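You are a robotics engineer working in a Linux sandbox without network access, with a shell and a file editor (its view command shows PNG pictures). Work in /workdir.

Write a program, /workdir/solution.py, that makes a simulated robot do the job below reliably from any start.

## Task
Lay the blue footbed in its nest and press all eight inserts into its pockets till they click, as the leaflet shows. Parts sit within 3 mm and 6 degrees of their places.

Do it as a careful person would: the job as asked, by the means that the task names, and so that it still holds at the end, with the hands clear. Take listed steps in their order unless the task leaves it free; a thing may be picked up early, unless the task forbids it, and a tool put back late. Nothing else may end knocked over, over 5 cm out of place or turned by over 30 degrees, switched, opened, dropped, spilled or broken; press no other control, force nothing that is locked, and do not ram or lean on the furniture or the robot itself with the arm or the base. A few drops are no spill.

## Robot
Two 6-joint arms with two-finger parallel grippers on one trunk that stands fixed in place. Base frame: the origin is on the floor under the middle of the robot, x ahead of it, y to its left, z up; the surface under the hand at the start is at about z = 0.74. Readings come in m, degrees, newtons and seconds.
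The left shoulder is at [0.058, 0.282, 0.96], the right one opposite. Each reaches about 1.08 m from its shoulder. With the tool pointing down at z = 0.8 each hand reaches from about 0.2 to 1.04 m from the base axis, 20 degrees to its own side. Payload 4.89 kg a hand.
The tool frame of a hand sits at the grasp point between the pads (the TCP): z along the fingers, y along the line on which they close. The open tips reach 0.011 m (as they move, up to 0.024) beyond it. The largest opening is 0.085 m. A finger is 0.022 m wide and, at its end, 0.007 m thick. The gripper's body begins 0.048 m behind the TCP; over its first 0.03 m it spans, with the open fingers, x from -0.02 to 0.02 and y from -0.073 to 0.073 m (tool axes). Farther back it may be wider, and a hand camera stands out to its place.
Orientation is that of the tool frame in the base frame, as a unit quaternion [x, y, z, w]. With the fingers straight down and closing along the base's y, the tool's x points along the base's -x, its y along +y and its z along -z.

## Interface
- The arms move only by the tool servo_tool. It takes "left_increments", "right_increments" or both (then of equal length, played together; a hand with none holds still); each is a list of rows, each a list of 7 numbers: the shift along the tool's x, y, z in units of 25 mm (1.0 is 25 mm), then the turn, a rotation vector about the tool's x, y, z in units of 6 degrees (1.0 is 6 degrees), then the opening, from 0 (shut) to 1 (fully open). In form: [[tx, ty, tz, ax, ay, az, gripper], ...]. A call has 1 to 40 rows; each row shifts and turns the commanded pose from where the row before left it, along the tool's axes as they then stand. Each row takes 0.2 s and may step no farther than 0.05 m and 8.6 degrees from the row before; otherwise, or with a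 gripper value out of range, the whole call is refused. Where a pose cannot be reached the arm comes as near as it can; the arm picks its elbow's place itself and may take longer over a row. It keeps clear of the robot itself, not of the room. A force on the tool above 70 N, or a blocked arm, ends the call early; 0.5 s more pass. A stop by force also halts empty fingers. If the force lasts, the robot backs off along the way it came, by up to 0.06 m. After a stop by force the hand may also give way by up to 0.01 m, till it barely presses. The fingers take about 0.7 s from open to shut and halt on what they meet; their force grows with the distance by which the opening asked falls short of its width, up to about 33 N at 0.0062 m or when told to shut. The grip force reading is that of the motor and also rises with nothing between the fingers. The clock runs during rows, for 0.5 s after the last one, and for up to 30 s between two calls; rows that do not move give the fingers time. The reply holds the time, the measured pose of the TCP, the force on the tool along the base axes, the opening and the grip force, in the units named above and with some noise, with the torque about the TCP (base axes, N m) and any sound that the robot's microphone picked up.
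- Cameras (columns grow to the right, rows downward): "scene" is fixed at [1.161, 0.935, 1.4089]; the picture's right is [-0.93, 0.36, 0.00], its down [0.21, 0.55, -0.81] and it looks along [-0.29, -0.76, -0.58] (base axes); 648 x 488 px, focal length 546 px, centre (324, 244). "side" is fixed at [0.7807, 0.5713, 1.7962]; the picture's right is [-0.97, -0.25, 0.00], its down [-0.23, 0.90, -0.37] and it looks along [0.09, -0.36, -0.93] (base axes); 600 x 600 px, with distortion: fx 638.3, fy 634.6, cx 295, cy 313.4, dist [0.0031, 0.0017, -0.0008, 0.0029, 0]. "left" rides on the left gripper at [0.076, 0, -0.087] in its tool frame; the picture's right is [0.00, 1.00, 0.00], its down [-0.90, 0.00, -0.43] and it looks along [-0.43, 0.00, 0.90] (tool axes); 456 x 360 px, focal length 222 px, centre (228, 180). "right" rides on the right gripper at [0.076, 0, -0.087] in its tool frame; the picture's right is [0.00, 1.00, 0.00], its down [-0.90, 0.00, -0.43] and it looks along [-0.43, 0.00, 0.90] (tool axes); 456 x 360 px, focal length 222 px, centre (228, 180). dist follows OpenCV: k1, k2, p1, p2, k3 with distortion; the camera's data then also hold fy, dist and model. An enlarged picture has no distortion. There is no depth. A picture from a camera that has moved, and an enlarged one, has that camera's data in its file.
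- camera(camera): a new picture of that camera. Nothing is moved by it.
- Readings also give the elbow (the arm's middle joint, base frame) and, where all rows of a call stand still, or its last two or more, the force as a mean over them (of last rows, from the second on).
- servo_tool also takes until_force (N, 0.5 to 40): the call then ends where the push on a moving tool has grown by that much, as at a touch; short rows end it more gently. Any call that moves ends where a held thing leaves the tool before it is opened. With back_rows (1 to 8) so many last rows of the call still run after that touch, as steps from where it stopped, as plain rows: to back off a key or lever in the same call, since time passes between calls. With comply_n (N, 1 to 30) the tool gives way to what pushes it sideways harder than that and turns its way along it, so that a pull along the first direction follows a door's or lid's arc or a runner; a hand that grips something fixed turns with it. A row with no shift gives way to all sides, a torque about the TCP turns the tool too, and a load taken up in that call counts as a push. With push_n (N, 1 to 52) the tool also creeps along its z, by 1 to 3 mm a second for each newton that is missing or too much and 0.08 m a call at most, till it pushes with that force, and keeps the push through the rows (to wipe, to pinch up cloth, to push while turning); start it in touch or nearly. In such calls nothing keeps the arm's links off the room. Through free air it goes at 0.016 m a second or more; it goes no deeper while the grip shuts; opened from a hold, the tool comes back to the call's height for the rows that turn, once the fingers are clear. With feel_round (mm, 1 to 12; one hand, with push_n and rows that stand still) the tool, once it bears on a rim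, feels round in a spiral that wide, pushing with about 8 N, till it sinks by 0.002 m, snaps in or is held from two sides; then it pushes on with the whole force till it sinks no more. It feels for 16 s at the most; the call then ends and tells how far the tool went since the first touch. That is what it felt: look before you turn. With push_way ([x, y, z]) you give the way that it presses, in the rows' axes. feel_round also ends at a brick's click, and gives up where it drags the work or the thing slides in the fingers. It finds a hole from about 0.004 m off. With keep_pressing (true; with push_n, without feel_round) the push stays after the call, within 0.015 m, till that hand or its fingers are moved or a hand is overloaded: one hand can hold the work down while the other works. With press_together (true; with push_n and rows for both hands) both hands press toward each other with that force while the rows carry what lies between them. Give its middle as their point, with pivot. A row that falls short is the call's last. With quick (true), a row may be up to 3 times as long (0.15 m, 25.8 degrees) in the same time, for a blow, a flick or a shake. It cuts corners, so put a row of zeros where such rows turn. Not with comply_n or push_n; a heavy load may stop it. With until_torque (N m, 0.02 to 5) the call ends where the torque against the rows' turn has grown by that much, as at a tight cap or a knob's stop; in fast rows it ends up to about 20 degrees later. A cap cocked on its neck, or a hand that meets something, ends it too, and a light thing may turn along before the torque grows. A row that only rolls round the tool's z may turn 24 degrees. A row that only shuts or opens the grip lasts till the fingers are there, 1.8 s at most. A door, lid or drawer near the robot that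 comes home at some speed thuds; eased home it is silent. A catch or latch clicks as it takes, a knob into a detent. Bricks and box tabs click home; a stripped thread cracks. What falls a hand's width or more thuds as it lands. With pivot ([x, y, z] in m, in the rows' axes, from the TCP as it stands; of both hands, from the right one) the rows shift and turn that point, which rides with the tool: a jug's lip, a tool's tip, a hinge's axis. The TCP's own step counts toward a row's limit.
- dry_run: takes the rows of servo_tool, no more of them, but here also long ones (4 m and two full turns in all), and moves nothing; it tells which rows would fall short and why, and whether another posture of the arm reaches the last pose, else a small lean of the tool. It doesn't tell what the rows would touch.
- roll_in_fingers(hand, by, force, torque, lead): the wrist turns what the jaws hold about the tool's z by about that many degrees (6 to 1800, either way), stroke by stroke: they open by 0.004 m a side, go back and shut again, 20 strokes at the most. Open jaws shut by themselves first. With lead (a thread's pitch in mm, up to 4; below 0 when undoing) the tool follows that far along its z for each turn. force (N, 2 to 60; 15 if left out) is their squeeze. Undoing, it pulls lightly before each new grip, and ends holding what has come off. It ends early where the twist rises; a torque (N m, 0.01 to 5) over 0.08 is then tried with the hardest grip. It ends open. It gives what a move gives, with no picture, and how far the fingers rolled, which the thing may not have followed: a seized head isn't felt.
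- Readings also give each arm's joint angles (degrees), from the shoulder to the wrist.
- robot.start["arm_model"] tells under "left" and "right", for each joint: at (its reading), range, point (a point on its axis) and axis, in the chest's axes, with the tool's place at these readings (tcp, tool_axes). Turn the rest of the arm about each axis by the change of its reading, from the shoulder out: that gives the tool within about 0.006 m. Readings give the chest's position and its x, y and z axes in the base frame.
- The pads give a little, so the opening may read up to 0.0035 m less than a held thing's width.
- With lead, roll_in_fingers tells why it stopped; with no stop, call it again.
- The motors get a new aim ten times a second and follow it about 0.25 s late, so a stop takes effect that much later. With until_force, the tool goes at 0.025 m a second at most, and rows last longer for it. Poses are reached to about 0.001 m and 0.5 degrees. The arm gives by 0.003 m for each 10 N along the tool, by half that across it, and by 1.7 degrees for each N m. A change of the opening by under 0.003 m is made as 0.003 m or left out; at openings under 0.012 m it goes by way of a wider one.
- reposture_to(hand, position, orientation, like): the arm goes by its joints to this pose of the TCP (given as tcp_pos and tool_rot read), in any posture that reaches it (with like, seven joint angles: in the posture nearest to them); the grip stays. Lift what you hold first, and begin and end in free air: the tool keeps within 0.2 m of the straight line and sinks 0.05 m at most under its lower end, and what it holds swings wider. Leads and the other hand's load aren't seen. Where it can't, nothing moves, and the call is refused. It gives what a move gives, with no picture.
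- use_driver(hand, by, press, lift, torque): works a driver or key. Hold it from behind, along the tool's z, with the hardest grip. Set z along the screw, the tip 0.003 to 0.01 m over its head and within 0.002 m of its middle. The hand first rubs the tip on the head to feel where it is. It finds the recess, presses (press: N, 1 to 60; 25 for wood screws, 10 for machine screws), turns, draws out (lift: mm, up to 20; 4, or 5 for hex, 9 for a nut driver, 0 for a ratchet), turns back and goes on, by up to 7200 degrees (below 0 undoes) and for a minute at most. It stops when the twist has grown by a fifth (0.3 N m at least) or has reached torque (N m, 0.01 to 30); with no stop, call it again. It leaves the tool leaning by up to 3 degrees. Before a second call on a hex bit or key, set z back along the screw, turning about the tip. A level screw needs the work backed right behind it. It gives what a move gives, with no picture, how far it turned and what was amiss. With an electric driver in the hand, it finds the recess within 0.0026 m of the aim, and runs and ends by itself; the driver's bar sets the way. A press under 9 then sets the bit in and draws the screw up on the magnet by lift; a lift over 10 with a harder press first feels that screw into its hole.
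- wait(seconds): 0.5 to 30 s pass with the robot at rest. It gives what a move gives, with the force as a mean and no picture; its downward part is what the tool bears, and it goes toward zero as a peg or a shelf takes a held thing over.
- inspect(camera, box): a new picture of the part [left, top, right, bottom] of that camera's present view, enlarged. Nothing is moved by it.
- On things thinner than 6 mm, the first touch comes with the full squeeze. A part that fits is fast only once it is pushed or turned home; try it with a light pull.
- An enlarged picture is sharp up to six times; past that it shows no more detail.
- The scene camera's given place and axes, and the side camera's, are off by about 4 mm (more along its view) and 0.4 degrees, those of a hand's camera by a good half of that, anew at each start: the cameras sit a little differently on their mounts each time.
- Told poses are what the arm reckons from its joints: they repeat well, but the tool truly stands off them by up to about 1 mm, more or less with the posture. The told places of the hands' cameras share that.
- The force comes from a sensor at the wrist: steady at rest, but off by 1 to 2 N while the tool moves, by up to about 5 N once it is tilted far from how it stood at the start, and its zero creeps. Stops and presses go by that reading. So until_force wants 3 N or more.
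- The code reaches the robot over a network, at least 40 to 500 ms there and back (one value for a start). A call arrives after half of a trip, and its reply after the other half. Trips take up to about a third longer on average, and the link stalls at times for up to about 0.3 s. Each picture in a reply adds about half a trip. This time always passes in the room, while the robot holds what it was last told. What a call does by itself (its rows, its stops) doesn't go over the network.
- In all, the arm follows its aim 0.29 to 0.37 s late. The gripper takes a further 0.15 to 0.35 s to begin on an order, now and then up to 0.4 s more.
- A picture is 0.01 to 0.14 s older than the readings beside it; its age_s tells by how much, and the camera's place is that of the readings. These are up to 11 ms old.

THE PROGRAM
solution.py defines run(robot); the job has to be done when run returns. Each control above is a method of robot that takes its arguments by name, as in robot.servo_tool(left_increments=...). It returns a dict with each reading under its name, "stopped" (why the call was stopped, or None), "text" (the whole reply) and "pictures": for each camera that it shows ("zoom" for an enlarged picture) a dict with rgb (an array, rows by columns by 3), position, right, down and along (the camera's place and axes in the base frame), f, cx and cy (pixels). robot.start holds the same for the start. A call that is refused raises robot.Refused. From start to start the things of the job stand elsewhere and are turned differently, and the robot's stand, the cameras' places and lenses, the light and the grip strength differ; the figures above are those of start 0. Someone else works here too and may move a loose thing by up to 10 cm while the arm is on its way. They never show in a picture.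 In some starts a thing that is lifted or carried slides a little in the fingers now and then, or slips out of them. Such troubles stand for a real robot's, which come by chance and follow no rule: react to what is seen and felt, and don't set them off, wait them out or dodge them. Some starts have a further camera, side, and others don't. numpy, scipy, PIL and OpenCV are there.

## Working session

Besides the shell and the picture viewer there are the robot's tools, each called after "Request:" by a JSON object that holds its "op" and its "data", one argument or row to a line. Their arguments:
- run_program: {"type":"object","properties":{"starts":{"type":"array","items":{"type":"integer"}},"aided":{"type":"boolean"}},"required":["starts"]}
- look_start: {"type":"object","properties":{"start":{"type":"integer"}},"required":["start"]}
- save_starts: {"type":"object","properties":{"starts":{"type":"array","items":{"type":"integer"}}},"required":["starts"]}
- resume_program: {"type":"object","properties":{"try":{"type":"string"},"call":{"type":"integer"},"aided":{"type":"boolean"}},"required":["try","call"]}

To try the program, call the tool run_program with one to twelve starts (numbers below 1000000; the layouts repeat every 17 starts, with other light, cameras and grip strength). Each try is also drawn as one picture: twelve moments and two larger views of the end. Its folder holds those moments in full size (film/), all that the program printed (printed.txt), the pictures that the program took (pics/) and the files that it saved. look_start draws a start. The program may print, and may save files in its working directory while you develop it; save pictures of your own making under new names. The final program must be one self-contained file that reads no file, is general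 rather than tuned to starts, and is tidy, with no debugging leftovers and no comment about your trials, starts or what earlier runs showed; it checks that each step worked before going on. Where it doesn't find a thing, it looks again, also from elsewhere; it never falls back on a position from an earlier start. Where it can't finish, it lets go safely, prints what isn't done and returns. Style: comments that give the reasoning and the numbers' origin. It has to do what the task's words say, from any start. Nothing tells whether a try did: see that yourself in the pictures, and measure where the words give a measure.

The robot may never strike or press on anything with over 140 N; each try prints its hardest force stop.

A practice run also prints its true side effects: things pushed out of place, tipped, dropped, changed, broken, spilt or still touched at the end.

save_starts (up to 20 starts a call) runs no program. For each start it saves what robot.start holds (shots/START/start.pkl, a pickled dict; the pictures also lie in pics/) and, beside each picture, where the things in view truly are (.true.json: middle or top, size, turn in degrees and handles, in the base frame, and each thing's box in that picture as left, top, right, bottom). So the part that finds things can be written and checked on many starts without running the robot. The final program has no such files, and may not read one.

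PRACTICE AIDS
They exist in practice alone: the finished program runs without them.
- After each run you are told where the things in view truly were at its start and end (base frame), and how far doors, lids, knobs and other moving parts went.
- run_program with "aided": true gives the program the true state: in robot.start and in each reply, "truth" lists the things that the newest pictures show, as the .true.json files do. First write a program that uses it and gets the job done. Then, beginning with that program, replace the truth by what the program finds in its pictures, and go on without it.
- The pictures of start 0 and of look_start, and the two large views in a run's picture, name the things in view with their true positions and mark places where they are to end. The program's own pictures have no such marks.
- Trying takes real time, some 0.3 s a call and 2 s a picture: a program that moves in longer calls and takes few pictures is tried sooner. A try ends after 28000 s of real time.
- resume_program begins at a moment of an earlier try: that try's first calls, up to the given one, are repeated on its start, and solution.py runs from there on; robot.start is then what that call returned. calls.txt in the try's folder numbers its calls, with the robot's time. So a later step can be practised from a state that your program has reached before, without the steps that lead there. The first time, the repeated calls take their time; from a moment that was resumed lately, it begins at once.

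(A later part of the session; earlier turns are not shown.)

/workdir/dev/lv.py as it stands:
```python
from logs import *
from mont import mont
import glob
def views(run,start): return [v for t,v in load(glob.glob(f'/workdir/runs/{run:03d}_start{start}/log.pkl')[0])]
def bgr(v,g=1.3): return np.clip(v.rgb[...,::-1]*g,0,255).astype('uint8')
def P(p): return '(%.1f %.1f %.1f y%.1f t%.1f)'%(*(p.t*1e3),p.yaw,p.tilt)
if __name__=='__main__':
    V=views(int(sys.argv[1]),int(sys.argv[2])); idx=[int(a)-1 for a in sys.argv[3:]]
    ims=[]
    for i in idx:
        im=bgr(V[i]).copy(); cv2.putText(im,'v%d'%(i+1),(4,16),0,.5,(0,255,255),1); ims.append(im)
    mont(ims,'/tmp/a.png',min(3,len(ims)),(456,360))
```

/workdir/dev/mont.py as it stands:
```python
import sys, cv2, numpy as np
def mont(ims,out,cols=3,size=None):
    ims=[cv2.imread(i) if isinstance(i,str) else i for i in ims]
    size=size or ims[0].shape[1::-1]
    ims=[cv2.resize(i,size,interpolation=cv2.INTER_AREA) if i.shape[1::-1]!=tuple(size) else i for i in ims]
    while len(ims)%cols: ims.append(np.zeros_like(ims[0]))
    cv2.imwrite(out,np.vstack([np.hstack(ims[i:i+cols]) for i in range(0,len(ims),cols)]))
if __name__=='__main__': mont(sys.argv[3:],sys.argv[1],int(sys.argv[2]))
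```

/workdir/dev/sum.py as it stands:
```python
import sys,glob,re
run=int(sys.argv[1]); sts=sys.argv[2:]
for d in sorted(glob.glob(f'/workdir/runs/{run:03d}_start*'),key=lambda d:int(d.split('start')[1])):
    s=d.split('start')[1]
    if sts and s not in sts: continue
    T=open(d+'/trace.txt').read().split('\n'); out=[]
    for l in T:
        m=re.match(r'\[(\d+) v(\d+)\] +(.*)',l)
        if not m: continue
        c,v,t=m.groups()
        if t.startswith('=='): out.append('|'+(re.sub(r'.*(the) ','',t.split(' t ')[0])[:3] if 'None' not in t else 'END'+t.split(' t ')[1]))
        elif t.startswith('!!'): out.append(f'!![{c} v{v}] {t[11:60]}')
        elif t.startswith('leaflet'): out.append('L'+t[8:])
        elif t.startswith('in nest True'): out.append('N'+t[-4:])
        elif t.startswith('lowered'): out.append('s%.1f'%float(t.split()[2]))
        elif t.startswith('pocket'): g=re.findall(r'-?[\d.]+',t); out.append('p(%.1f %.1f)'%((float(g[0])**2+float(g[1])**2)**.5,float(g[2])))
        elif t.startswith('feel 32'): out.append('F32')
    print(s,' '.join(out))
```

Request:
{"op": "run_program", "data": {
  "starts": [212,213,214,215,216,217,218,219,220,221,222,223]
}}

```text
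start 212: the program ran to its end; ended at 834 s after 349 calls; force stops 0; side effects: none; picture: runs/026_start212/film.png
truly, at the start (base frame, m): footbed nest middle [0.843, 0.211, 0.751], turned -65.0 degrees; blue footbed middle [1.119, 0.366, 0.76], turned -63.0 degrees; heel ring middle [0.669, -0.03, 0.752], turned -136.0 degrees; arch rib middle [0.628, 0.16, 0.744], turned 120.0 degrees; arch rib middle [0.766, 0.082, 0.746], turned 112.0 degrees; green ball cushion middle [0.769, -0.134, 0.752], turned -128.0 degrees; yellow ball cushion middle [0.781, -0.022, 0.752], turned -142.0 degrees; purple toe cushion middle [0.719, -0.082, 0.752], turned -131.0 degrees; pink toe cushion middle [0.864, -0.05, 0.752], turned 80.0 degrees; heel plug middle [0.661, 0.023, 0.754], turned 128.0 degrees; yellow cloth middle [0.621, -0.237, 0.756], its own corners [[0.586, -0.209, 0.759], [0.526, -0.306, 0.741], [0.622, -0.171, 0.751], [0.695, -0.212, 0.745]], 23% lying open; cushion board middle [0.735, -0.036, 0.744], turned -136.0 degrees
truly, at the end (base frame, m): footbed nest middle [0.843, 0.211, 0.751], turned -65.0 degrees; blue footbed middle [0.843, 0.212, 0.756], turned -65.0 degrees; heel ring middle [0.812, 0.305, 0.76], turned -111.0 degrees; arch rib middle [0.839, 0.25, 0.76], turned 115.0 degrees; arch rib middle [0.822, 0.242, 0.76], turned 115.0 degrees; green ball cushion middle [0.883, 0.181, 0.76], turned -65.0 degrees; yellow ball cushion middle [0.842, 0.158, 0.76], turned -66.0 degrees; purple toe cushion middle [0.907, 0.13, 0.76], turned -65.0 degrees; pink toe cushion middle [0.867, 0.111, 0.76], turned -65.0 degrees; heel plug middle [0.812, 0.305, 0.761], turned 157.0 degrees; cushion board middle [0.735, -0.036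, 0.744], turned -136.0 degrees; yellow cloth middle [0.621, -0.237, 0.756], its own corners [[0.586, -0.209, 0.759], [0.526, -0.306, 0.741], [0.622, -0.171, 0.751], [0.695, -0.212, 0.745]], 23% lying open
To press in the first arch rib: it is no longer where it was seen.
To press in the second arch rib: it is no longer where it was seen.
To press in the green ball cushion: the move was cut short (stopped in row 7 (left hand): the held thing left the tool; the commanded pose is now the measured one).
To press in the pink toe cushion: it didn't click.
To press in the purple toe cushion: the move was cut short (stopped in row 7 (left hand): the held thing left the tool; the commanded pose is now the measured one).
The footbed lies in its nest with all eight inserts clicked home.

start 213: the program ran to its end; ended at 574 s after 266 calls; force stops 0; side effects: none; picture: runs/026_start213/film.png
truly, at the start (base frame, m): footbed nest middle [0.858, 0.178, 0.751], turned -76.0 degrees; blue footbed middle [1.073, 0.357, 0.76], turned -23.0 degrees; heel ring middle [0.677, -0.029, 0.752], turned 131.0 degrees; arch rib middle [0.665, 0.079, 0.752], turned 120.0 degrees; arch rib middle [0.624, 0.014, 0.752], turned -141.0 degrees; green ball cushion middle [0.76, -0.135, 0.752], turned -130.0 degrees; yellow ball cushion middle [0.775, -0.024, 0.752], turned -144.0 degrees; purple toe cushion middle [0.711, -0.082, 0.752], turned -133.0 degrees; pink toe cushion middle [0.82, -0.065, 0.752], turned 53.0 degrees; heel plug middle [0.712, 0.019, 0.754], turned -141.0 degrees; yellow cloth middle [0.621, -0.237, 0.756], its own corners [[0.586, -0.209, 0.759], [0.526, -0.306, 0.741], [0.622, -0.171, 0.751], [0.695, -0.212, 0.745]], 23% lying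 open; cushion board middle [0.729, -0.037, 0.744], turned -138.0 degrees
truly, at the end (base frame, m): footbed nest middle [0.858, 0.178, 0.751], turned -76.0 degrees; blue footbed middle [0.859, 0.178, 0.756], turned -77.0 degrees; heel ring middle [0.846, 0.276, 0.76], turned 159.0 degrees; arch rib middle [0.862, 0.216, 0.76], turned 103.0 degrees; arch rib middle [0.843, 0.211, 0.76], turned -76.0 degrees; green ball cushion middle [0.892, 0.14, 0.76], turned -76.0 degrees; yellow ball cushion middle [0.847, 0.125, 0.76], turned -76.0 degrees; purple toe cushion middle [0.905, 0.085, 0.76], turned -77.0 degrees; pink toe cushion middle [0.862, 0.074, 0.76], turned -76.0 degrees; heel plug middle [0.846, 0.276, 0.761], turned -123.0 degrees; cushion board middle [0.729, -0.037, 0.744], turned -138.0 degrees; yellow cloth middle [0.621, -0.237, 0.756], its own corners [[0.586, -0.209, 0.759], [0.526, -0.306, 0.741], [0.622, -0.171, 0.751], [0.695, -0.212, 0.745]], 23% lying open
To lay the footbed in its nest: the move was cut short (stopped in row 7 (left hand): the held thing left the tool; the commanded pose is now the measured one).
To press in the yellow ball cushion: it is no longer where it was seen.
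The footbed lies in its nest with all eight inserts clicked home.

start 214: the program ran to its end; ended at 690 s after 317 calls; force stops 0; side effects: none; picture: runs/026_start214/film.png
truly, at the start (base frame, m): footbed nest middle [0.889, 0.209, 0.751], turned -132.0 degrees; blue footbed middle [1.069, 0.416, 0.76], turned -49.0 degrees; heel ring middle [0.629, 0.003, 0.752], turned -135.0 degrees; arch rib middle [0.76, 0.27, 0.744], turned -177.0 degrees; arch rib middle [0.635, 0.096, 0.752], turned 135.0 degrees; green ball cushion middle [0.731, -0.099, 0.752], turned -127.0 degrees; yellow ball cushion middle [0.741, 0.013, 0.752], turned -141.0 degrees; purple toe cushion middle [0.68, -0.048, 0.752], turned -130.0 degrees; pink toe cushion middle [0.818, 0.003, 0.751], turned -140.0 degrees; heel plug middle [0.685, 0.045, 0.754], turned 67.0 degrees; yellow cloth middle [0.585, -0.202, 0.756], its own corners [[0.551, -0.174, 0.759], [0.491, -0.271, 0.741], [0.587, -0.136, 0.751], [0.66, -0.177, 0.745]], 23% lying open; cushion board middle [0.695, -0.002, 0.744], turned -135.0 degrees
truly, at the end (base frame, m): footbed nest middle [0.918, 0.167, 0.751], turned -132.0 degrees; blue footbed middle [0.919, 0.167, 0.756], turned -133.0 degrees; heel ring middle [0.993, 0.232, 0.76], turned -118.0 degrees; arch rib middle [0.952, 0.186, 0.76], turned -133.0 degrees; arch rib middle [0.938, 0.199, 0.76], turned -132.0 degrees; green ball cushion middle [0.905, 0.118, 0.76], turned -133.0 degrees; yellow ball cushion middle [0.868, 0.148, 0.76], turned -132.0 degrees; purple toe cushion middle [0.867, 0.077, 0.76], turned -132.0 degrees; pink toe cushion middle [0.835, 0.107, 0.76], turned -132.0 degrees; heel plug middle [0.993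, 0.232, 0.761], turned 111.0 degrees; cushion board middle [0.695, -0.002, 0.744], turned -135.0 degrees; yellow cloth middle [0.585, -0.202, 0.756], its own corners [[0.551, -0.174, 0.759], [0.491, -0.271, 0.741], [0.587, -0.136, 0.751], [0.66, -0.177, 0.745]], 23% lying open
To find the nest: the views of the nest don't agree.
To lay the footbed in its nest: the move was cut short (stopped in row 10 (left hand): the held thing left the tool; the commanded pose is now the measured one).
To lay the footbed in its nest: the move was cut short (stopped in row 7 (left hand): the held thing left the tool; the commanded pose is now the measured one).
To press in the yellow ball cushion: the move was cut short (stopped in row 5 (left hand): the held thing left the tool; the commanded pose is now the measured one).
The footbed lies in its nest with all eight inserts clicked home.

start 215: the program ran to its end; ended at 545 s after 273 calls; force stops 0; side effects: none; picture: runs/026_start215/film.png
truly, at the start (base frame, m): footbed nest middle [0.877, 0.236, 0.751], turned 139.0 degrees; blue footbed middle [1.108, 0.376, 0.76], turned -59.0 degrees; heel ring middle [0.665, -0.033, 0.752], turned -135.0 degrees; arch rib middle [0.758, 0.159, 0.744], turned -113.0 degrees; arch rib middle [0.623, 0.008, 0.752], turned -138.0 degrees; green ball cushion middle [0.791, -0.124, 0.752], turned 108.0 degrees; yellow ball cushion middle [0.757, -0.011, 0.752], turned 52.0 degrees; purple toe cushion middle [0.716, -0.083, 0.752], turned -130.0 degrees; pink toe cushion middle [0.855, -0.039, 0.752], turned -160.0 degrees; heel plug middle [0.708, 0.019, 0.754], turned -35.0 degrees; yellow cloth middle [0.621, -0.237, 0.756], its own corners [[0.586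, -0.209, 0.759], [0.526, -0.306, 0.741], [0.622, -0.171, 0.751], [0.695, -0.212, 0.745]], 23% lying open; cushion board middle [0.73, -0.037, 0.744], turned -135.0 degrees
truly, at the end (base frame, m): footbed nest middle [0.877, 0.236, 0.751], turned 139.0 degrees; blue footbed middle [0.878, 0.235, 0.756], turned 139.0 degrees; heel ring middle [0.945, 0.163, 0.76], turned -160.0 degrees; arch rib middle [0.897, 0.203, 0.76], turned -41.0 degrees; arch rib middle [0.91, 0.217, 0.76], turned -41.0 degrees; green ball cushion middle [0.829, 0.247, 0.76], turned 139.0 degrees; yellow ball cushion middle [0.857, 0.285, 0.76], turned 139.0 degrees; purple toe cushion middle [0.786, 0.284, 0.76], turned 139.0 degrees; pink toe cushion middle [0.815, 0.317, 0.76], turned 139.0 degrees; heel plug middle [0.945, 0.163, 0.761], turned -23.0 degrees; cushion board middle [0.73, -0.038, 0.744], turned -135.0 degrees; yellow cloth middle [0.621, -0.237, 0.756], its own corners [[0.586, -0.209, 0.759], [0.526, -0.306, 0.741], [0.622, -0.171, 0.751], [0.695, -0.212, 0.745]], 23% lying open
To press in the heel ring: it is no longer where it was seen.
The footbed lies in its nest with all eight inserts clicked home.

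start 216: the program ran to its end; ended at 533 s after 262 calls; force stops 0; side effects: none; picture: runs/026_start216/film.png
truly, at the start (base frame, m): footbed nest middle [0.913, 0.187, 0.751], turned -140.0 degrees; blue footbed middle [1.125, 0.377, 0.76], turned -26.0 degrees; heel ring middle [0.773, 0.018, 0.752], turned -144.0 degrees; arch rib middle [0.687, 0.108, 0.744], turned -137.0 degrees; arch rib middle [0.612, 0.041, 0.75], turned -55.0 degrees; green ball cushion middle [0.767, -0.134, 0.752], turned -127.0 degrees; yellow ball cushion middle [0.87, -0.04, 0.75], turned -63.0 degrees; purple toe cushion middle [0.716, -0.083, 0.752], turned -130.0 degrees; pink toe cushion middle [0.816, -0.086, 0.752], turned 159.0 degrees; heel plug middle [0.694, 0.03, 0.754], turned -153.0 degrees; yellow cloth middle [0.621, -0.237, 0.756], its own corners [[0.586, -0.209, 0.759], [0.526, -0.306, 0.741], [0.622, -0.171, 0.751], [0.695, -0.212, 0.745]], 23% lying open; cushion board middle [0.73, -0.037, 0.744], turned -135.0 degrees
truly, at the end (base frame, m): footbed nest middle [0.865, 0.21, 0.751], turned -142.0 degrees; blue footbed middle [0.865, 0.211, 0.756], turned -143.0 degrees; heel ring middle [0.95, 0.261, 0.76], turned -117.0 degrees; arch rib middle [0.89, 0.238, 0.76], turned -142.0 degrees; arch rib middle [0.901, 0.223, 0.76], turned 38.0 degrees; green ball cushion middle [0.843, 0.165, 0.76], turned -143.0 degrees; yellow ball cushion middle [0.812, 0.2, 0.76], turned -143.0 degrees; purple toe cushion middle [0.799, 0.131, 0.76], turned -142.0 degrees; pink toe cushion middle [0.772, 0.166, 0.76], turned -143.0 degrees; heel plug middle [0.95, 0.261, 0.761], turned -133.0 degrees; cushion board middle [0.731, -0.038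, 0.744], turned -135.0 degrees; yellow cloth middle [0.621, -0.237, 0.756], its own corners [[0.586, -0.209, 0.759], [0.526, -0.306, 0.741], [0.622, -0.171, 0.751], [0.695, -0.212, 0.745]], 23% lying open
To find the nest: the views of the nest don't agree.
The footbed lies in its nest with all eight inserts clicked home.

start 217: the program ran to its end; ended at 526 s after 243 calls; force stops 0; side effects: none; picture: runs/026_start217/film.png
truly, at the start (base frame, m): footbed nest middle [0.86, 0.198, 0.751], turned -52.0 degrees; blue footbed middle [1.127, 0.359, 0.76], turned -41.0 degrees; heel ring middle [0.665, -0.033, 0.752], turned -135.0 degrees; arch rib middle [0.699, 0.105, 0.752], turned -78.0 degrees; arch rib middle [0.626, 0.044, 0.751], turned -44.0 degrees; green ball cushion middle [0.779, -0.136, 0.752], turned 147.0 degrees; yellow ball cushion middle [0.776, -0.023, 0.752], turned -141.0 degrees; purple toe cushion middle [0.716, -0.083, 0.752], turned -130.0 degrees; pink toe cushion middle [0.827, -0.074, 0.752], turned -144.0 degrees; heel plug middle [0.706, -0.01, 0.754], turned 122.0 degrees; yellow cloth middle [0.621, -0.237, 0.756], its own corners [[0.586, -0.209, 0.759], [0.526, -0.306, 0.741], [0.622, -0.171, 0.751], [0.695, -0.212, 0.745]], 23% lying open; cushion board middle [0.73, -0.037, 0.744], turned -135.0 degrees
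truly, at the end (base frame, m): footbed nest middle [0.86, 0.198, 0.751], turned -52.0 degrees; blue footbed middle [0.86, 0.198, 0.756], turned -53.0 degrees; heel ring middle [0.809, 0.282, 0.76], turned -113.0 degrees; arch rib middle [0.848, 0.234, 0.76], turned -53.0 degrees; arch rib middle [0.833, 0.222, 0.76], turned -53.0 degrees; green ball cushion middle [0.906, 0.176, 0.76], turned -53.0 degrees; yellow ball cushion middle [0.871, 0.144, 0.76], turned -52.0 degrees; purple toe cushion middle [0.94, 0.131, 0.76], turned -53.0 degrees; pink toe cushion middle [0.905, 0.105, 0.76], turned -53.0 degrees; heel plug middle [0.809, 0.282, 0.761], turned 146.0 degrees; cushion board middle [0.73, -0.037, 0.744], turned -135.0 degrees; yellow cloth middle [0.621, -0.237, 0.756], its own corners [[0.586, -0.209, 0.759], [0.526, -0.306, 0.741], [0.622, -0.171, 0.751], [0.695, -0.212, 0.745]], 23% lying open
The footbed lies in its nest with all eight inserts clicked home.

start 218: the program ran to its end; ended at 496 s after 244 calls; force stops 0; side effects: none; picture: runs/026_start218/film.png
truly, at the start (base frame, m): footbed nest middle [0.899, 0.261, 0.751], turned 152.0 degrees; blue footbed middle [1.096, 0.38, 0.76], turned -30.0 degrees; heel ring middle [0.825, 0.026, 0.749], turned -77.0 degrees; arch rib middle [0.696, 0.101, 0.752], turned -93.0 degrees; arch rib middle [0.623, 0.034, 0.752], turned 167.0 degrees; green ball cushion middle [0.779, -0.125, 0.752], turned -123.0 degrees; yellow ball cushion middle [0.782, -0.013, 0.752], turned -137.0 degrees; purple toe cushion middle [0.725, -0.078, 0.752], turned -126.0 degrees; pink toe cushion middle [0.836, -0.061, 0.752], turned -140.0 degrees; heel plug middle [0.737, 0.009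, 0.754], turned -101.0 degrees; yellow cloth middle [0.621, -0.237, 0.756], its own corners [[0.586, -0.209, 0.759], [0.526, -0.306, 0.741], [0.622, -0.171, 0.751], [0.695, -0.212, 0.745]], 23% lying open; cushion board middle [0.737, -0.031, 0.744], turned -131.0 degrees
truly, at the end (base frame, m): footbed nest middle [0.899, 0.261, 0.751], turned 152.0 degrees; blue footbed middle [0.9, 0.261, 0.756], turned 151.0 degrees; heel ring middle [0.98, 0.204, 0.76], turned -109.0 degrees; arch rib middle [0.925, 0.233, 0.76], turned -29.0 degrees; arch rib middle [0.935, 0.25, 0.76], turned 152.0 degrees; green ball cushion middle [0.849, 0.262, 0.76], turned 151.0 degrees; yellow ball cushion middle [0.868, 0.306, 0.76], turned 151.0 degrees; purple toe cushion middle [0.8, 0.289, 0.76], turned 152.0 degrees; pink toe cushion middle [0.821, 0.328, 0.76], turned 150.0 degrees; heel plug middle [0.98, 0.204, 0.761], turned -84.0 degrees; cushion board middle [0.737, -0.031, 0.744], turned -131.0 degrees; yellow cloth middle [0.621, -0.237, 0.756], its own corners [[0.586, -0.209, 0.759], [0.526, -0.306, 0.741], [0.622, -0.171, 0.751], [0.695, -0.212, 0.745]], 23% lying open
The footbed lies in its nest with all eight inserts clicked home.

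start 219: the program ran to its end; ended at 494 s after 247 calls; force stops 0; side effects: none; picture: runs/026_start219/film.png
truly, at the start (base frame, m): footbed nest middle [0.912, 0.313, 0.751], turned -134.0 degrees; blue footbed middle [1.118, 0.516, 0.76], turned -46.0 degrees; heel ring middle [0.665, 0.109, 0.752], turned -135.0 degrees; arch rib middle [0.657, 0.261, 0.744], turned -134.0 degrees; arch rib middle [0.622, 0.187, 0.75], turned 89.0 degrees; green ball cushion middle [0.79, -0.023, 0.751], turned -16.0 degrees; yellow ball cushion middle [0.798, 0.121, 0.752], turned -127.0 degrees; purple toe cushion middle [0.716, 0.058, 0.752], turned -130.0 degrees; pink toe cushion middle [0.866, 0.098, 0.751], turned -159.0 degrees; heel plug middle [0.698, 0.142, 0.754], turned 76.0 degrees; yellow cloth middle [0.621, -0.096, 0.756], its own corners [[0.586, -0.068, 0.759], [0.526, -0.165, 0.741], [0.622, -0.03, 0.751], [0.695, -0.07, 0.745]], 23% lying open; cushion board middle [0.73, 0.104, 0.744], turned -135.0 degrees
truly, at the end (base frame, m): footbed nest middle [0.912, 0.313, 0.751], turned -134.0 degrees; blue footbed middle [0.912, 0.313, 0.756], turned -134.0 degrees; heel ring middle [0.988, 0.376, 0.76], turned -119.0 degrees; arch rib middle [0.932, 0.344, 0.76], turned -134.0 degrees; arch rib middle [0.946, 0.331, 0.76], turned 46.0 degrees; green ball cushion middle [0.897, 0.265, 0.76], turned -134.0 degrees; yellow ball cushion middle [0.861, 0.295, 0.76], turned -133.0 degrees; purple toe cushion middle [0.858, 0.224, 0.76], turned -135.0 degrees; pink toe cushion middle [0.827, 0.255, 0.76], turned -134.0 degrees; heel plug middle [0.988, 0.376, 0.761], turned 91.0 degrees; cushion board middle [0.73, 0.104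, 0.744], turned -135.0 degrees; yellow cloth middle [0.621, -0.096, 0.756], its own corners [[0.586, -0.068, 0.759], [0.526, -0.165, 0.741], [0.622, -0.03, 0.751], [0.695, -0.07, 0.745]], 23% lying open
The footbed lies in its nest with all eight inserts clicked home.

start 220: the program ran to its end; ended at 561 s after 285 calls; force stops 0; side effects: none; picture: runs/026_start220/film.png
truly, at the start (base frame, m): footbed nest middle [0.897, 0.234, 0.751], turned -47.0 degrees; blue footbed middle [1.103, 0.36, 0.76], turned -32.0 degrees; heel ring middle [0.888, -0.038, 0.744], turned 61.0 degrees; arch rib middle [0.737, 0.096, 0.746], turned -40.0 degrees; arch rib middle [0.618, 0.033, 0.751], turned 156.0 degrees; green ball cushion middle [0.767, -0.134, 0.752], turned -127.0 degrees; yellow ball cushion middle [0.764, -0.037, 0.752], turned -114.0 degrees; purple toe cushion middle [0.716, -0.083, 0.752], turned -130.0 degrees; pink toe cushion middle [0.827, -0.074, 0.752], turned -144.0 degrees; heel plug middle [0.741, 0.011, 0.754], turned 76.0 degrees; yellow cloth middle [0.621, -0.237, 0.756], its own corners [[0.586, -0.209, 0.759], [0.526, -0.306, 0.741], [0.622, -0.171, 0.751], [0.695, -0.212, 0.745]], 23% lying open; cushion board middle [0.73, -0.037, 0.744], turned -135.0 degrees
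truly, at the end (base frame, m): footbed nest middle [0.897, 0.234, 0.751], turned -47.0 degrees; blue footbed middle [0.897, 0.234, 0.756], turned -47.0 degrees; heel ring middle [0.838, 0.314, 0.76], turned 88.0 degrees; arch rib middle [0.881, 0.269, 0.76], turned -48.0 degrees; arch rib middle [0.867, 0.256, 0.76], turned 133.0 degrees; green ball cushion middle [0.944, 0.217, 0.76], turned -48.0 degrees; yellow ball cushion middle [0.912, 0.182, 0.76], turned -48.0 degrees; purple toe cushion middle [0.983, 0.176, 0.76], turned -47.0 degrees; pink toe cushion middle [0.95, 0.146, 0.76], turned -48.0 degrees; heel plug middle [0.838, 0.314, 0.761], turned 105.0 degrees; cushion board middle [0.73, -0.038, 0.744], turned -135.0 degrees; yellow cloth middle [0.621, -0.237, 0.756], its own corners [[0.586, -0.209, 0.759], [0.526, -0.306, 0.741], [0.622, -0.171, 0.751], [0.695, -0.212, 0.745]], 23% lying open
The footbed lies in its nest with all eight inserts clicked home.

start 221: the program ran to its end; ended at 534 s after 260 calls; force stops 0; side effects: none; picture: runs/026_start221/film.png
truly, at the start (base frame, m): footbed nest middle [0.911, 0.235, 0.751], turned 100.0 degrees; blue footbed middle [1.124, 0.406, 0.76], turned -48.0 degrees; heel ring middle [0.7, 0.003, 0.752], turned -135.0 degrees; arch rib middle [0.731, 0.082, 0.752], turned 52.0 degrees; arch rib middle [0.658, 0.043, 0.752], turned -138.0 degrees; green ball cushion middle [0.826, -0.107, 0.752], turned -70.0 degrees; yellow ball cushion middle [0.812, 0.013, 0.752], turned -141.0 degrees; purple toe cushion middle [0.751, -0.048, 0.752], turned -130.0 degrees; pink toe cushion middle [0.863, -0.038, 0.752], turned -144.0 degrees; heel plug middle [0.815, 0.09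, 0.746], turned 1.0 degrees; yellow cloth middle [0.656, -0.202, 0.756], its own corners [[0.622, -0.174, 0.759], [0.561, -0.271, 0.741], [0.658, -0.136, 0.751], [0.731, -0.177, 0.745]], 23% lying open; cushion board middle [0.766, -0.002, 0.744], turned -135.0 degrees
truly, at the end (base frame, m): footbed nest middle [0.911, 0.235, 0.751], turned 100.0 degrees; blue footbed middle [0.912, 0.235, 0.756], turned 100.0 degrees; heel ring middle [0.918, 0.136, 0.76], turned -127.0 degrees; arch rib middle [0.906, 0.197, 0.76], turned 100.0 degrees; arch rib middle [0.925, 0.2, 0.76], turned -80.0 degrees; green ball cushion middle [0.881, 0.275, 0.76], turned 100.0 degrees; yellow ball cushion middle [0.927, 0.287, 0.76], turned 100.0 degrees; purple toe cushion middle [0.871, 0.33, 0.76], turned 99.0 degrees; pink toe cushion middle [0.915, 0.338, 0.76], turned 99.0 degrees; heel plug middle [0.918, 0.136, 0.761], turned 9.0 degrees; cushion board middle [0.766, -0.002, 0.744], turned -135.0 degrees
The footbed lies in its nest with all eight inserts clicked home.

start 222: the program ran to its end; ended at 494 s after 241 calls; force stops 0; side effects: none; picture: runs/026_start222/film.png
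truly, at the start (base frame, m): footbed nest middle [0.778, 0.281, 0.751], turned 140.0 degrees; blue footbed middle [1.079, 0.482, 0.76], turned -68.0 degrees; heel ring middle [0.646, 0.1, 0.752], turned -156.0 degrees; arch rib middle [0.644, 0.214, 0.75], turned 124.0 degrees; arch rib middle [0.588, 0.114, 0.752], turned -138.0 degrees; green ball cushion middle [0.733, -0.039, 0.752], turned -37.0 degrees; yellow ball cushion middle [0.744, 0.109, 0.752], turned 14.0 degrees; purple toe cushion middle [0.68, 0.023, 0.752], turned -130.0 degrees; pink toe cushion middle [0.818, 0.06, 0.752], turned 45.0 degrees; heel plug middle [0.779, 0.02, 0.754], turned -173.0 degrees; yellow cloth middle [0.585, -0.131, 0.756], its own corners [[0.551, -0.103, 0.759], [0.491, -0.2, 0.741], [0.587, -0.065, 0.751], [0.66, -0.106, 0.745]], 23% lying open; cushion board middle [0.695, 0.069, 0.744], turned -135.0 degrees
truly, at the end (base frame, m): footbed nest middle [0.778, 0.281, 0.751], turned 140.0 degrees; blue footbed middle [0.78, 0.281, 0.756], turned 140.0 degrees; heel ring middle [0.847, 0.209, 0.76], turned -151.0 degrees; arch rib middle [0.799, 0.248, 0.76], turned 139.0 degrees; arch rib middle [0.812, 0.263, 0.76], turned -41.0 degrees; green ball cushion middle [0.73, 0.292, 0.76], turned 139.0 degrees; yellow ball cushion middle [0.758, 0.331, 0.76], turned 140.0 degrees; purple toe cushion middle [0.687, 0.329, 0.76], turned 139.0 degrees; pink toe cushion middle [0.716, 0.362, 0.76], turned 140.0 degrees; heel plug middle [0.847, 0.209, 0.761], turned -150.0 degrees; cushion board middle [0.695, 0.069, 0.744], turned -135.0 degrees; yellow cloth middle [0.585, -0.131, 0.756], its own corners [[0.551, -0.103, 0.759], [0.491, -0.2, 0.741], [0.587, -0.065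, 0.751], [0.66, -0.106, 0.745]], 23% lying open
The footbed lies in its nest with all eight inserts clicked home.

start 223: the program ran to its end; ended at 2860 s after 1538 calls; force stops 0; side effects: none; picture: runs/026_start223/film.png
truly, at the start (base frame, m): footbed nest middle [0.892, 0.221, 0.751], turned 166.0 degrees; blue footbed middle [1.107, 0.361, 0.76], turned -53.0 degrees; heel ring middle [0.864, -0.01, 0.744], turned -38.0 degrees; arch rib middle [0.664, 0.123, 0.744], turned -159.0 degrees; arch rib middle [0.612, 0.036, 0.75], turned -77.0 degrees; green ball cushion middle [0.819, -0.144, 0.75], turned -84.0 degrees; yellow ball cushion middle [0.8, -0.05, 0.752], turned -35.0 degrees; purple toe cushion middle [0.716, -0.083, 0.752], turned -130.0 degrees; pink toe cushion middle [0.731, 0.048, 0.752], turned -167.0 degrees; heel plug middle [0.893, -0.053, 0.746], turned -86.0 degrees; yellow cloth middle [0.621, -0.237, 0.756], its own corners [[0.586, -0.209, 0.759], [0.526, -0.306, 0.741], [0.622, -0.171, 0.751], [0.695, -0.212, 0.745]], 23% lying open; cushion board middle [0.73, -0.037, 0.744], turned -135.0 degrees
truly, at the end (base frame, m): footbed nest middle [0.892, 0.221, 0.751], turned 166.0 degrees; blue footbed middle [0.893, 0.222, 0.756], turned 166.0 degrees; heel ring middle [0.985, 0.188, 0.76], turned -83.0 degrees; arch rib middle [0.925, 0.201, 0.76], turned 166.0 degrees; arch rib middle [0.93, 0.22, 0.762], turned -14.0 degrees; green ball cushion middle [0.819, -0.144, 0.75], turned -84.0 degrees; yellow ball cushion middle [0.8, -0.05, 0.752], turned -35.0 degrees; purple toe cushion middle [0.716, -0.083, 0.752], turned -130.0 degrees; pink toe cushion middle [0.731, 0.048, 0.752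], turned -167.0 degrees; heel plug middle [0.985, 0.188, 0.761], turned -68.0 degrees; cushion board middle [0.73, -0.037, 0.744], turned -135.0 degrees; yellow cloth middle [0.621, -0.237, 0.756], its own corners [[0.586, -0.209, 0.759], [0.526, -0.306, 0.741], [0.622, -0.171, 0.751], [0.695, -0.212, 0.745]], 23% lying open
To press in the second arch rib: it lies beside its pocket.
To press in the second arch rib: there is no way to take it.
To press in the second arch rib: it can't be found.
To press in the second arch rib: it can't be found.
To press in the second arch rib: there is no way to take it.
To press in the second arch rib: it can't be found.
To press in the second arch rib: it can't be found.
To press in the second arch rib: there is no way to take it.
To press in the second arch rib: it can't be found.
To press in the second arch rib: it can't be found.
To press in the second arch rib: there is no way to take it.
To press in the second arch rib: it can't be found.
To press in the second arch rib: it can't be found.
To press in the second arch rib: there is no way to take it.
To press in the second arch rib: it can't be found.
To press in the second arch rib: it can't be found.
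To press in the second arch rib: there is no way to take it.
To press in the second arch rib: it can't be found.
To press in the second arch rib: there is no way to take it.
To press in the second arch rib: there is no way to take it.
Could not press in the second arch rib. Inserts not pressed in: second arch rib, yellow ball cushion, green ball cushion, pink toe cushion, purple toe cushion.
```

```bash
cd /workdir && python3 dev/sum.py 26 | cut -c1-900; awk '/== press in the first/{f=1} f' runs/026_start223/trace.txt | head -95 | cut -c1-200
```

```text
212 |nes L0.81 L0.81 |foo s2.3 |foo s1.0 |foo N0.87 |hee s-0.6 p(0.2 1.9) |hee s-0.1 p(0.3 1.2) |fir !![108 v35] it is no longer where it was seen |foo N0.87 |fir s0.9 p(1.5 3.2) |sec !![146 v49] it is no longer where it was seen |foo N0.87 |sec s-0.1 |sec s0.9 p(1.5 3.5) |yel s0.2 p(1.0 2.5) |gre !![223 v71] the move was cut short (stopped in row 7 (left ha |foo N0.88 |gre s-0.2 p(0.7 2.0) |pin s0.6 p(0.9 3.2) F32 !![275 v86] it didn't click |foo N0.87 |pin s0.0 p(0.1 1.7) |pur !![314 v98] the move was cut short (stopped in row 7 (left ha |foo N0.86 |pur s0.4 p(1.1 3.0) |foo N0.87 |END826.4
213 |nes L0.79 L0.82 |foo s2.0 |foo !![45 v15] the move was cut short (stopped in row 7 (left ha |foo s0.8 |foo N0.94 |hee s0.1 p(0.4 1.3) |hee s-0.1 p(0.2 1.2) |fir s0.5 p(0.4 1.2) |sec s0.3 p(0.2 1.1) |yel !![165 v51] it is no longer where it was seen |foo N0.92 |yel s0.4 p(0.7 2.5) |gre s0.4 p(0.3 1.8) |pin s0.1 p(0.3 1.3) |pur s0.9 p(0.4 1.5) |foo N0.94 |END567.0
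214 |nes L0.75 !![20 v9] the views of the nest don't agree |nes L0.81 L0.85 |foo s1.3 |foo !![70 v24] the move was cut short (stopped in row 10 (left h |foo !![83 v28] the move was cut short (stopped in row 7 (left ha |foo s1.8 |foo N0.88 |hee s0.0 p(0.3 1.5) |hee s4.1 p(1.0 6.5) |fir s0.9 p(0.4 1.5) |sec s1.7 p(0.3 1.7) |yel !![216 v68] the move was cut short (stopped in row 5 (left ha |foo N0.89 |yel s0.1 p(0.7 2.5) |gre s0.0 p(0.6 2.2) |pin s-0.1 p(0.7 2.4) |pur s1.1 p(1.7 3.4) |foo N0.89 |END682.2
215 |nes L0.81 L0.81 |foo s1.6 |foo s1.0 |foo N0.90 |hee !![64 v23] it is no longer where it was seen |foo N0.90 |hee s1.6 p(1.0 4.2) |hee s0.3 p(0.2 1.1) |fir s0.7 p(0.4 1.1) |sec s0.4 p(0.4 1.1) |yel s0.2 p(0.5 1.6) |gre s0.5 p(0.3 1.4) |pin s0.4 p(0.0 1.1) |pur s-0.1 p(0.4 1.7) |foo N0.89 |END538.2
216 |nes L0.82 !![20 v9] the views of the nest don't agree |nes L0.79 L0.86 |foo s2.9 |foo s0.9 |foo N0.92 |hee s0.3 p(0.2 1.4) |hee s0.1 p(0.5 1.1) |fir s0.1 p(1.0 2.4) |sec s0.8 p(0.6 1.4) |yel s1.6 p(0.4 1.5) |gre s0.4 p(0.6 1.5) |pin s0.0 p(0.4 2.5) |pur s0.2 p(1.4 3.2) |foo N0.93 |END527.2
217 |nes L0.75 L0.81 |foo s2.2 |foo s1.0 |foo N0.94 |hee s-0.5 p(0.7 2.0) |hee s4.2 p(0.1 1.1) |fir s0.3 p(1.1 3.0) |sec s-0.1 p(0.1 1.2) |yel s1.9 p(0.3 1.6) |gre s0.7 p(0.2 1.4) |pin s0.8 p(0.4 1.4) |pur s1.4 p(0.6 1.8) |foo N0.94 |END519.3
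218 |nes L0.84 L0.82 |foo s6.5 |foo s1.1 |foo N0.92 |hee s0.4 p(0.3 1.6) |hee s0.1 p(0.2 1.3) |fir s0.2 p(0.7 2.3) |sec s0.6 p(1.8 1.4) F32 |yel s0.0 p(0.9 2.5) |gre s0.5 p(1.0 2.3) |pin s1.4 p(0.3 1.6) |pur s0.8 p(1.2 3.4) |foo N0.91 |END490.2
219 |nes L0.72 L0.86 |foo s1.0 |foo s1.3 |foo N0.86 |hee s2.1 s-0.2 p(0.7 2.7) |hee s1.0 p(0.2 1.3) |fir s0.0 p(1.5 2.7) |sec s0.7 p(0.1 1.6) |yel s0.4 p(1.0 2.8) |gre s0.2 p(0.8 2.4) |pin s0.4 p(1.0 3.2) |pur s0.0 p(1.3 3.0) |foo N0.86 |END488.1
220 |nes L0.86 L0.84 |foo s8.4 |foo s0.9 |foo N0.89 |hee s0.6 p(0.2 1.3) |hee s5.6 p(0.4 1.3) |fir s0.1 |fir s0.7 p(0.1 1.4) |sec s-0.3 p(0.1 1.4) |yel s-0.5 p(0.2 1.9) |gre s0.5 p(0.5 1.6) |pin s-0.4 p(0.1 1.3) |pur s1.4 p(0.4 1.5) |foo N0.89 |END554.9
221 |nes L0.89 L0.80 |foo s1.1 |foo s5.5 s5.6 s5.5 |foo N0.94 |hee s2.8 p(0.4 1.3) |hee s0.6 p(0.3 1.1) |fir s1.2 p(0.2 1.2) |sec s0.8 p(0.5 1.2) |yel s1.5 s0.4 p(0.6 1.9) |gre s2.3 p(0.4 1.5) |pin s0.3 p(0.5 1.5) |pur s0.0 p(0.7 2.4) |foo N0.95 |END527.0
222 |nes L0.84 L0.83 |foo s1.6 |foo s1.2 |foo N0.97 |hee s-0.3 p(0.2 1.2) |hee s0.1 p(0.1 1.2) |fir s1.1 p(0.2 1.1) |sec s-0.0 p(0.2 1.0) |yel s-0.2 p(0.3 1.2) |gre s0.7 p(0.2 1.1) |pin s0.8 p(0.2 0.9) |pur s-0.2 p(0.4 1.3) |foo N0.96 |END488.6
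223 |nes L0.91 L0.86 |foo s1.6 |foo s1.0 |foo N0.91 |hee s-0.9 p(0.3 1.3) |hee s4.1 p(0.2 1.1) |fir s1.4 p(0.2 1.3) |sec s0.8 p(2.9 0.1) !![145 v44] it lies beside its pocket |foo N0.91 |sec p(0.7 0.5) p(17.0 1.3) p(2.1 1.3) !![160 v52] there is no way to take it |foo N0.92 |sec p(0.2 -0.3) p(19.5 1.3) p(0.3 -0.3) !![280 v120] it can't be found |foo N0.91 |sec p(0.2 -0.4) !![390 v182] it can't be found |foo N0.93 |sec p(0.3 0.3) p(16.9 1.6) p(2.2 1.6) !![405 v190] there is no way to take it |foo N0.93 |sec p(0.2 -0.2) p(19.9 1.6) p(21.0 -10.0) !![530 v261] it can't be found |foo N0.91 |sec p(0.4 -0.2) !![636 v320] it can't be found |foo N0.92 |sec p(0.5 0.1) p(17.3 1.3) p(1.9 1.3) !![651 v328] there is no way to take it |foo N0.92 |sec p(0.3 0.1) p(19.7 1.3) !![761 v390] it can't be found |foo N0.90 |sec p(0.4 -0.2) p(19.3 1.3) !![866 v449] it can't be found |foo N0.91 |sec p(0.3 0.2) p(
[101 v31] == press in the first arch rib t 242.1
[102 v31]   astray d(0.40 0.49 -3.30 | -0.0 -0.4 -0.1)
[107 v34]  exact white (663.6 121.9 747.3 y21.4 t0.5) RIB_PART  0.85
[107 v34]  levelled d(0.01 0.04 0.87 | 0.2 0.5 -0.1) 0.85
[107 v34]  plan 12 ('cost 2.7 w 55.8 bite 4.5', 'take', '(663.6 121.9 764.0 y-68.7 t0.0)', 'goal', '(923.3 200.5 768.2 y-14.1 t0.0)')
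[111 v35]   feel 4 False d(0.00 0.46 -0.42 | 0.0 -0.2 0.1) F[0.0, 0.1, -0.4] op 66.3 gf 0.0
[112 v35]   jaws 50.8 F[0.2, -0.1, 0.0] op 54.7 gf 9.5 d(0.10 0.46 0.08 | 0.0 -0.2 0.1)
[113 v35]  took d(0.56 1.23 -0.01 | 0.0 0.0 -0.7) 0.60 F[0.1, 0.5, -0.7] op 54.7 gf 10.1
[115 v36]  in hand d(-1.34 -0.08 1.16 | 0.3 4.9 -0.5) [0.59 0.58 0.63 0.61 0.63 0.62 0.61 0.61 0.84 0.55 0.47 0.86 0.47 0.41
 0.88 0.56 0.3  0.86 0.33 0.3 ] F[-0.1, 0.0, -0.8] op 54.7 gf 9.2
[115 v36]  bed d(1.00 0.64 0.00 | 0.0 -0.0 -0.1) 0.94
[117 v36]   feel 3.0 True d(0.68 0.08 1.36 | -0.0 0.2 0.3) F[0.4, 1.0, 0.4] op 56.1 gf 12.1
[117 v36]   lowered short 1.36 pre [0.68 0.38 0.16] goal (924.3 201.0 765.7 y-14.2 t0.0)
[118 v36]   jaws 60.8 F[0.4, 0.4, 0.1] op 61.2 gf 0.0 d(0.68 0.08 -0.01 | -0.0 0.2 0.3)
[120 v37]  bed d(-0.04 -0.08 0.00 | -0.0 -0.0 -0.0) 0.95
[120 v37]  pocket True d(-0.02 -0.16 1.33 | 1.2 -0.1 179.8)
[123 v37]    text: heard: snap
[123 v37]   feel 18 True d(1.28 -0.75 12.00 | 0.0 0.2 0.2) F[-0.7, 0.1, 1.5] op 0.0 gf 18.7
[124 v37] == press in the second arch rib t 284.4
[125 v37]   astray d(0.80 -1.61 1.00 | -0.1 0.0 0.2)
[132 v41]  exact white (610.7 36.4 753.1 y103.4 t13.4) RIB_PART  0.96
[132 v41]  not level
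[132 v41]  plan 12 ('cost 5.0 w 55.8 bite 4.5', 'take', '(608.2 38.9 768.8 y13.3 t10.9)', 'goal', '(928.9 219.5 768.2 y165.8 t0.0)')
[136 v42]   feel 4 False d(0.75 -0.02 -0.27 | -0.1 0.1 -0.1) F[-0.5, 0.0, 0.0] op 66.0 gf 0.0
[137 v42]   jaws 50.8 F[-0.4, 0.0, 0.0] op 54.7 gf 9.4 d(0.65 -0.02 -0.27 | -0.1 0.1 -0.1)
[138 v42]  took d(-0.03 0.82 0.01 | -0.0 0.0 -0.5) 0.71 F[-0.4, -0.1, -0.5] op 54.7 gf 10.2
[140 v43]  in hand d(-1.78 -0.01 2.05 | 0.0 -2.7 -0.9) [0.66 0.66 0.66 0.63 0.66 0.67 0.66 0.63 0.8  0.8  0.28 0.84 0.63 0.29
 0.83 0.18 0.28 0.83 0.5  0.28] F[-0.4, -0.4, -0.5] op 54.7 gf 9.7
[140 v43]  bed d(-0.65 0.01 0.00 | -0.0 -0.0 0.0) 0.94
[142 v43]   feel 3.0 False d(0.63 0.05 0.80 | -0.1 -0.2 -0.2) F[-0.3, -0.1, 1.1] op 56.1 gf 12.4
[142 v43]   lowered short 0.80 pre [ 0.73 -0.25  0.7 ] goal (928.3 219.5 765.7 y165.8 t0.0)
[143 v43]   jaws 60.8 F[0.1, -0.1, -0.1] op 61.2 gf 0.0 d(0.63 0.05 0.80 | -0.1 -0.2 -0.2)
[145 v44]  bed d(-0.11 0.08 -0.00 | 0.0 -0.0 -0.0) 0.79
[145 v44]  pocket False d(0.99 2.72 0.10 | 8.1 -1.9 0.1)
[145 v44] !! SETBACK it lies beside its pocket
[145 v44] == lay the footbed in its nest t 324.7
[150 v46]  exact blue (892.4 220.2 760.0 y165.8 t0.1) FOOTBED  0.81
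[150 v46]  levelled d(-0.01 0.00 0.16 | -0.1 0.0 -0.0) 0.81
[150 v46]  in nest True d(-1.75 -0.66 0.17 | 0.0 -0.0 0.2) 0.91
[150 v46] == press in the second arch rib t 334.1
[151 v46]   astray d(0.14 0.13 1.30 | 0.1 -0.1 0.1)
[155 v49]  exact white (923.9 200.4 763.7 y165.3 t1.1) RIB_PART top 0.98
[155 v49]  pocket True d(-0.57 0.43 0.50 | -1.0 0.5 -0.4)
[160 v52]  exact white (928.6 216.5 764.5 y165.8 t40.1) RIB_PART top 0.96
[160 v52]  pocket False d(4.08 16.46 1.31 | 38.8 -10.2 0.2)
[160 v52]  not level
[160 v52]  pocket False d(-0.61 -2.06 1.31 | 38.8 -10.2 0.2)
[160 v52]  plan 12 None
[160 v52]  plan 60 None
[160 v52] !! SETBACK there is no way to take it
[160 v52] == lay the footbed in its nest t 352.1
[165 v54]  exact blue (891.7 220.5 760.3 y165.8 t0.0) FOOTBED  0.81
[165 v54]  levelled d(0.01 -0.01 -0.09 | 0.0 0.0 -0.0) 0.81
[165 v54]  in nest True d(-1.44 -0.51 0.20 | -0.0 0.0 0.2) 0.92
[165 v54] == press in the second arch rib t 370.9
[170 v57]  exact white (923.6 200.4 762.9 y165.3 t0.8) RIB_PART top 0.99
[170 v57]  pocket True d(-0.21 0.06 -0.30 | 0.8 -0.2 -0.5)
[175 v60]  exact white (929.5 218.9 764.5 y0.0 t0.0) RIB_PART  0.00
[175 v60]  pocket False d(5.71 18.60 1.31 | -0.0 -0.0 -165.8)
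[180 v63]  exact white (900.1 277.0 750.2 y166.2 t4.2) RIB_PART  0.50
[187 v67]  exact white (736.5 220.3 752.2 y76.5 t1.8) RIB_ON_SIDE  0.49
[192 v70]  exact white (755.1 191.4 749.9 y166.1 t2.7) RIB_ON_SIDE  0.38
[197 v73]  exact white (825.9 177.4 753.2 y0.0 t0.0) RIB_PART  0.00
[200 v74]   astray d(-0.57 0.47 -1.18 | -0.2 -0.0 -0.1)
[202 v75]   astray d(0.50 -1.40 0.30 | 0.0 -0.2 0.3)
[204 v76]   astray d(-0.50 -0.30 -1.30 | 0.2 0.5 -0.2)
[208 v78]   astray d(1.34 -0.30 -0.10 | 0.0 -0.2 0.1)
[214 v82]  exact white (771.6 189.0 748.9 y166.1 t8.5) RIB_PART  0.37
[221 v86]  exact white (863.1 173.4 753.2 y0.0 t0.0) RIB_PART  0.00
[228 v90]  exact white (753.0 291.0 755.1 y72.7 t8.0) RIB_ON_SIDE  0.49
[233 v93]  exact white (868.1 286.1 750.3 y166.1 t6.2) RIB_ON_SIDE  0.50
[236 v94]   astray d(-1.10 -0.80 -0.30 | -0.1 -0.3 0.1)
[242 v97]   astray d(-0.68 0.23 -1.30 | 0.0 0.3 -0.0)
[246 v100]  exact white (836.2 174.1 753.4 y164.1 t9.5) RIB_PART  0.32
[251 v103]  exact white (918.0 272.4 749.7 y166.2 t4.1) RIB_PART  0.47
[256 v106]  exact white (781.1 185.0 751.4 y166.0 t11.2) RIB_ON_SIDE  0.37
[263 v110]  exact white (782.5 307.3 751.4 y166.1 t1.1) RIB_ON_SIDE  0.55
[268 v113]  exact white (736.0 220.5 752.8 y76.6 t1.9) RIB_ON_SIDE  0.48
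[273 v116]  exact white (847.5 224.8 758.3 y165.8 t9.2) RIB_ON_SIDE  0.45
[280 v120]  exact white (923.6 200.5 762.8 y165.3 t0.3) RIB_PART top 0.98
[280 v120]  pocket True d(-0.21 0.17 -0.34 | 0.2 -0.3 -0.6)
[280 v120] !! SETBACK it can't be found
[280 v120] == lay the footbed in its nest t 557.3
[285 v122]  exact blue (891.8 220.3 760.2 y165.8 t0.2) FOOTBED  0.81
[285 v122]  levelled d(-0.00 -0.01 -0.08 | -0.2 -0.1 -0.0) 0.80
[285 v122]  in nest True d(-1.65 -0.64 0.20 | -0.0 0.0 0.2) 0.91
[285 v122] == press in the second arch rib t 565.8
[290 v125]  exact white (923.8 200.2 762.8 y165.3 t0.1) RIB_PART top 0.98
[290 v125]  pocket True d(-0.11 0.15 -0.40 | -0.1 -0.0 -0.5)
[295 v128]  exact white (917.1 211.2 794.0 y165.7 t16.2) RIB_ON_SIDE  0.57
[300 v131]  exact white (873.9 283.8 753.0 y166.3 t17.4) RIB_PART  0.43
[307 v135]  exact white (803.8 183.3 753.2 y0.0 t0.0) RIB_PART  0.00
[312 v138]  exact white (835.9 171.5 751.7 y166.1 t15.1) RIB_ON_SIDE  0.41
[319 v142]  exact white (904.9 275.8 750.4 y166.2 t3.8) RIB_PART  0.48
[326 v146]  exact white (737.8 219.4 749.9 y75.3 t2.3) RIB_ON_SIDE  0.52
```

```bash
cd /workdir/dev && python3 lv.py 26 223 35 36 37 42 43 44 50 51 52
```

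```text
(no output)
```

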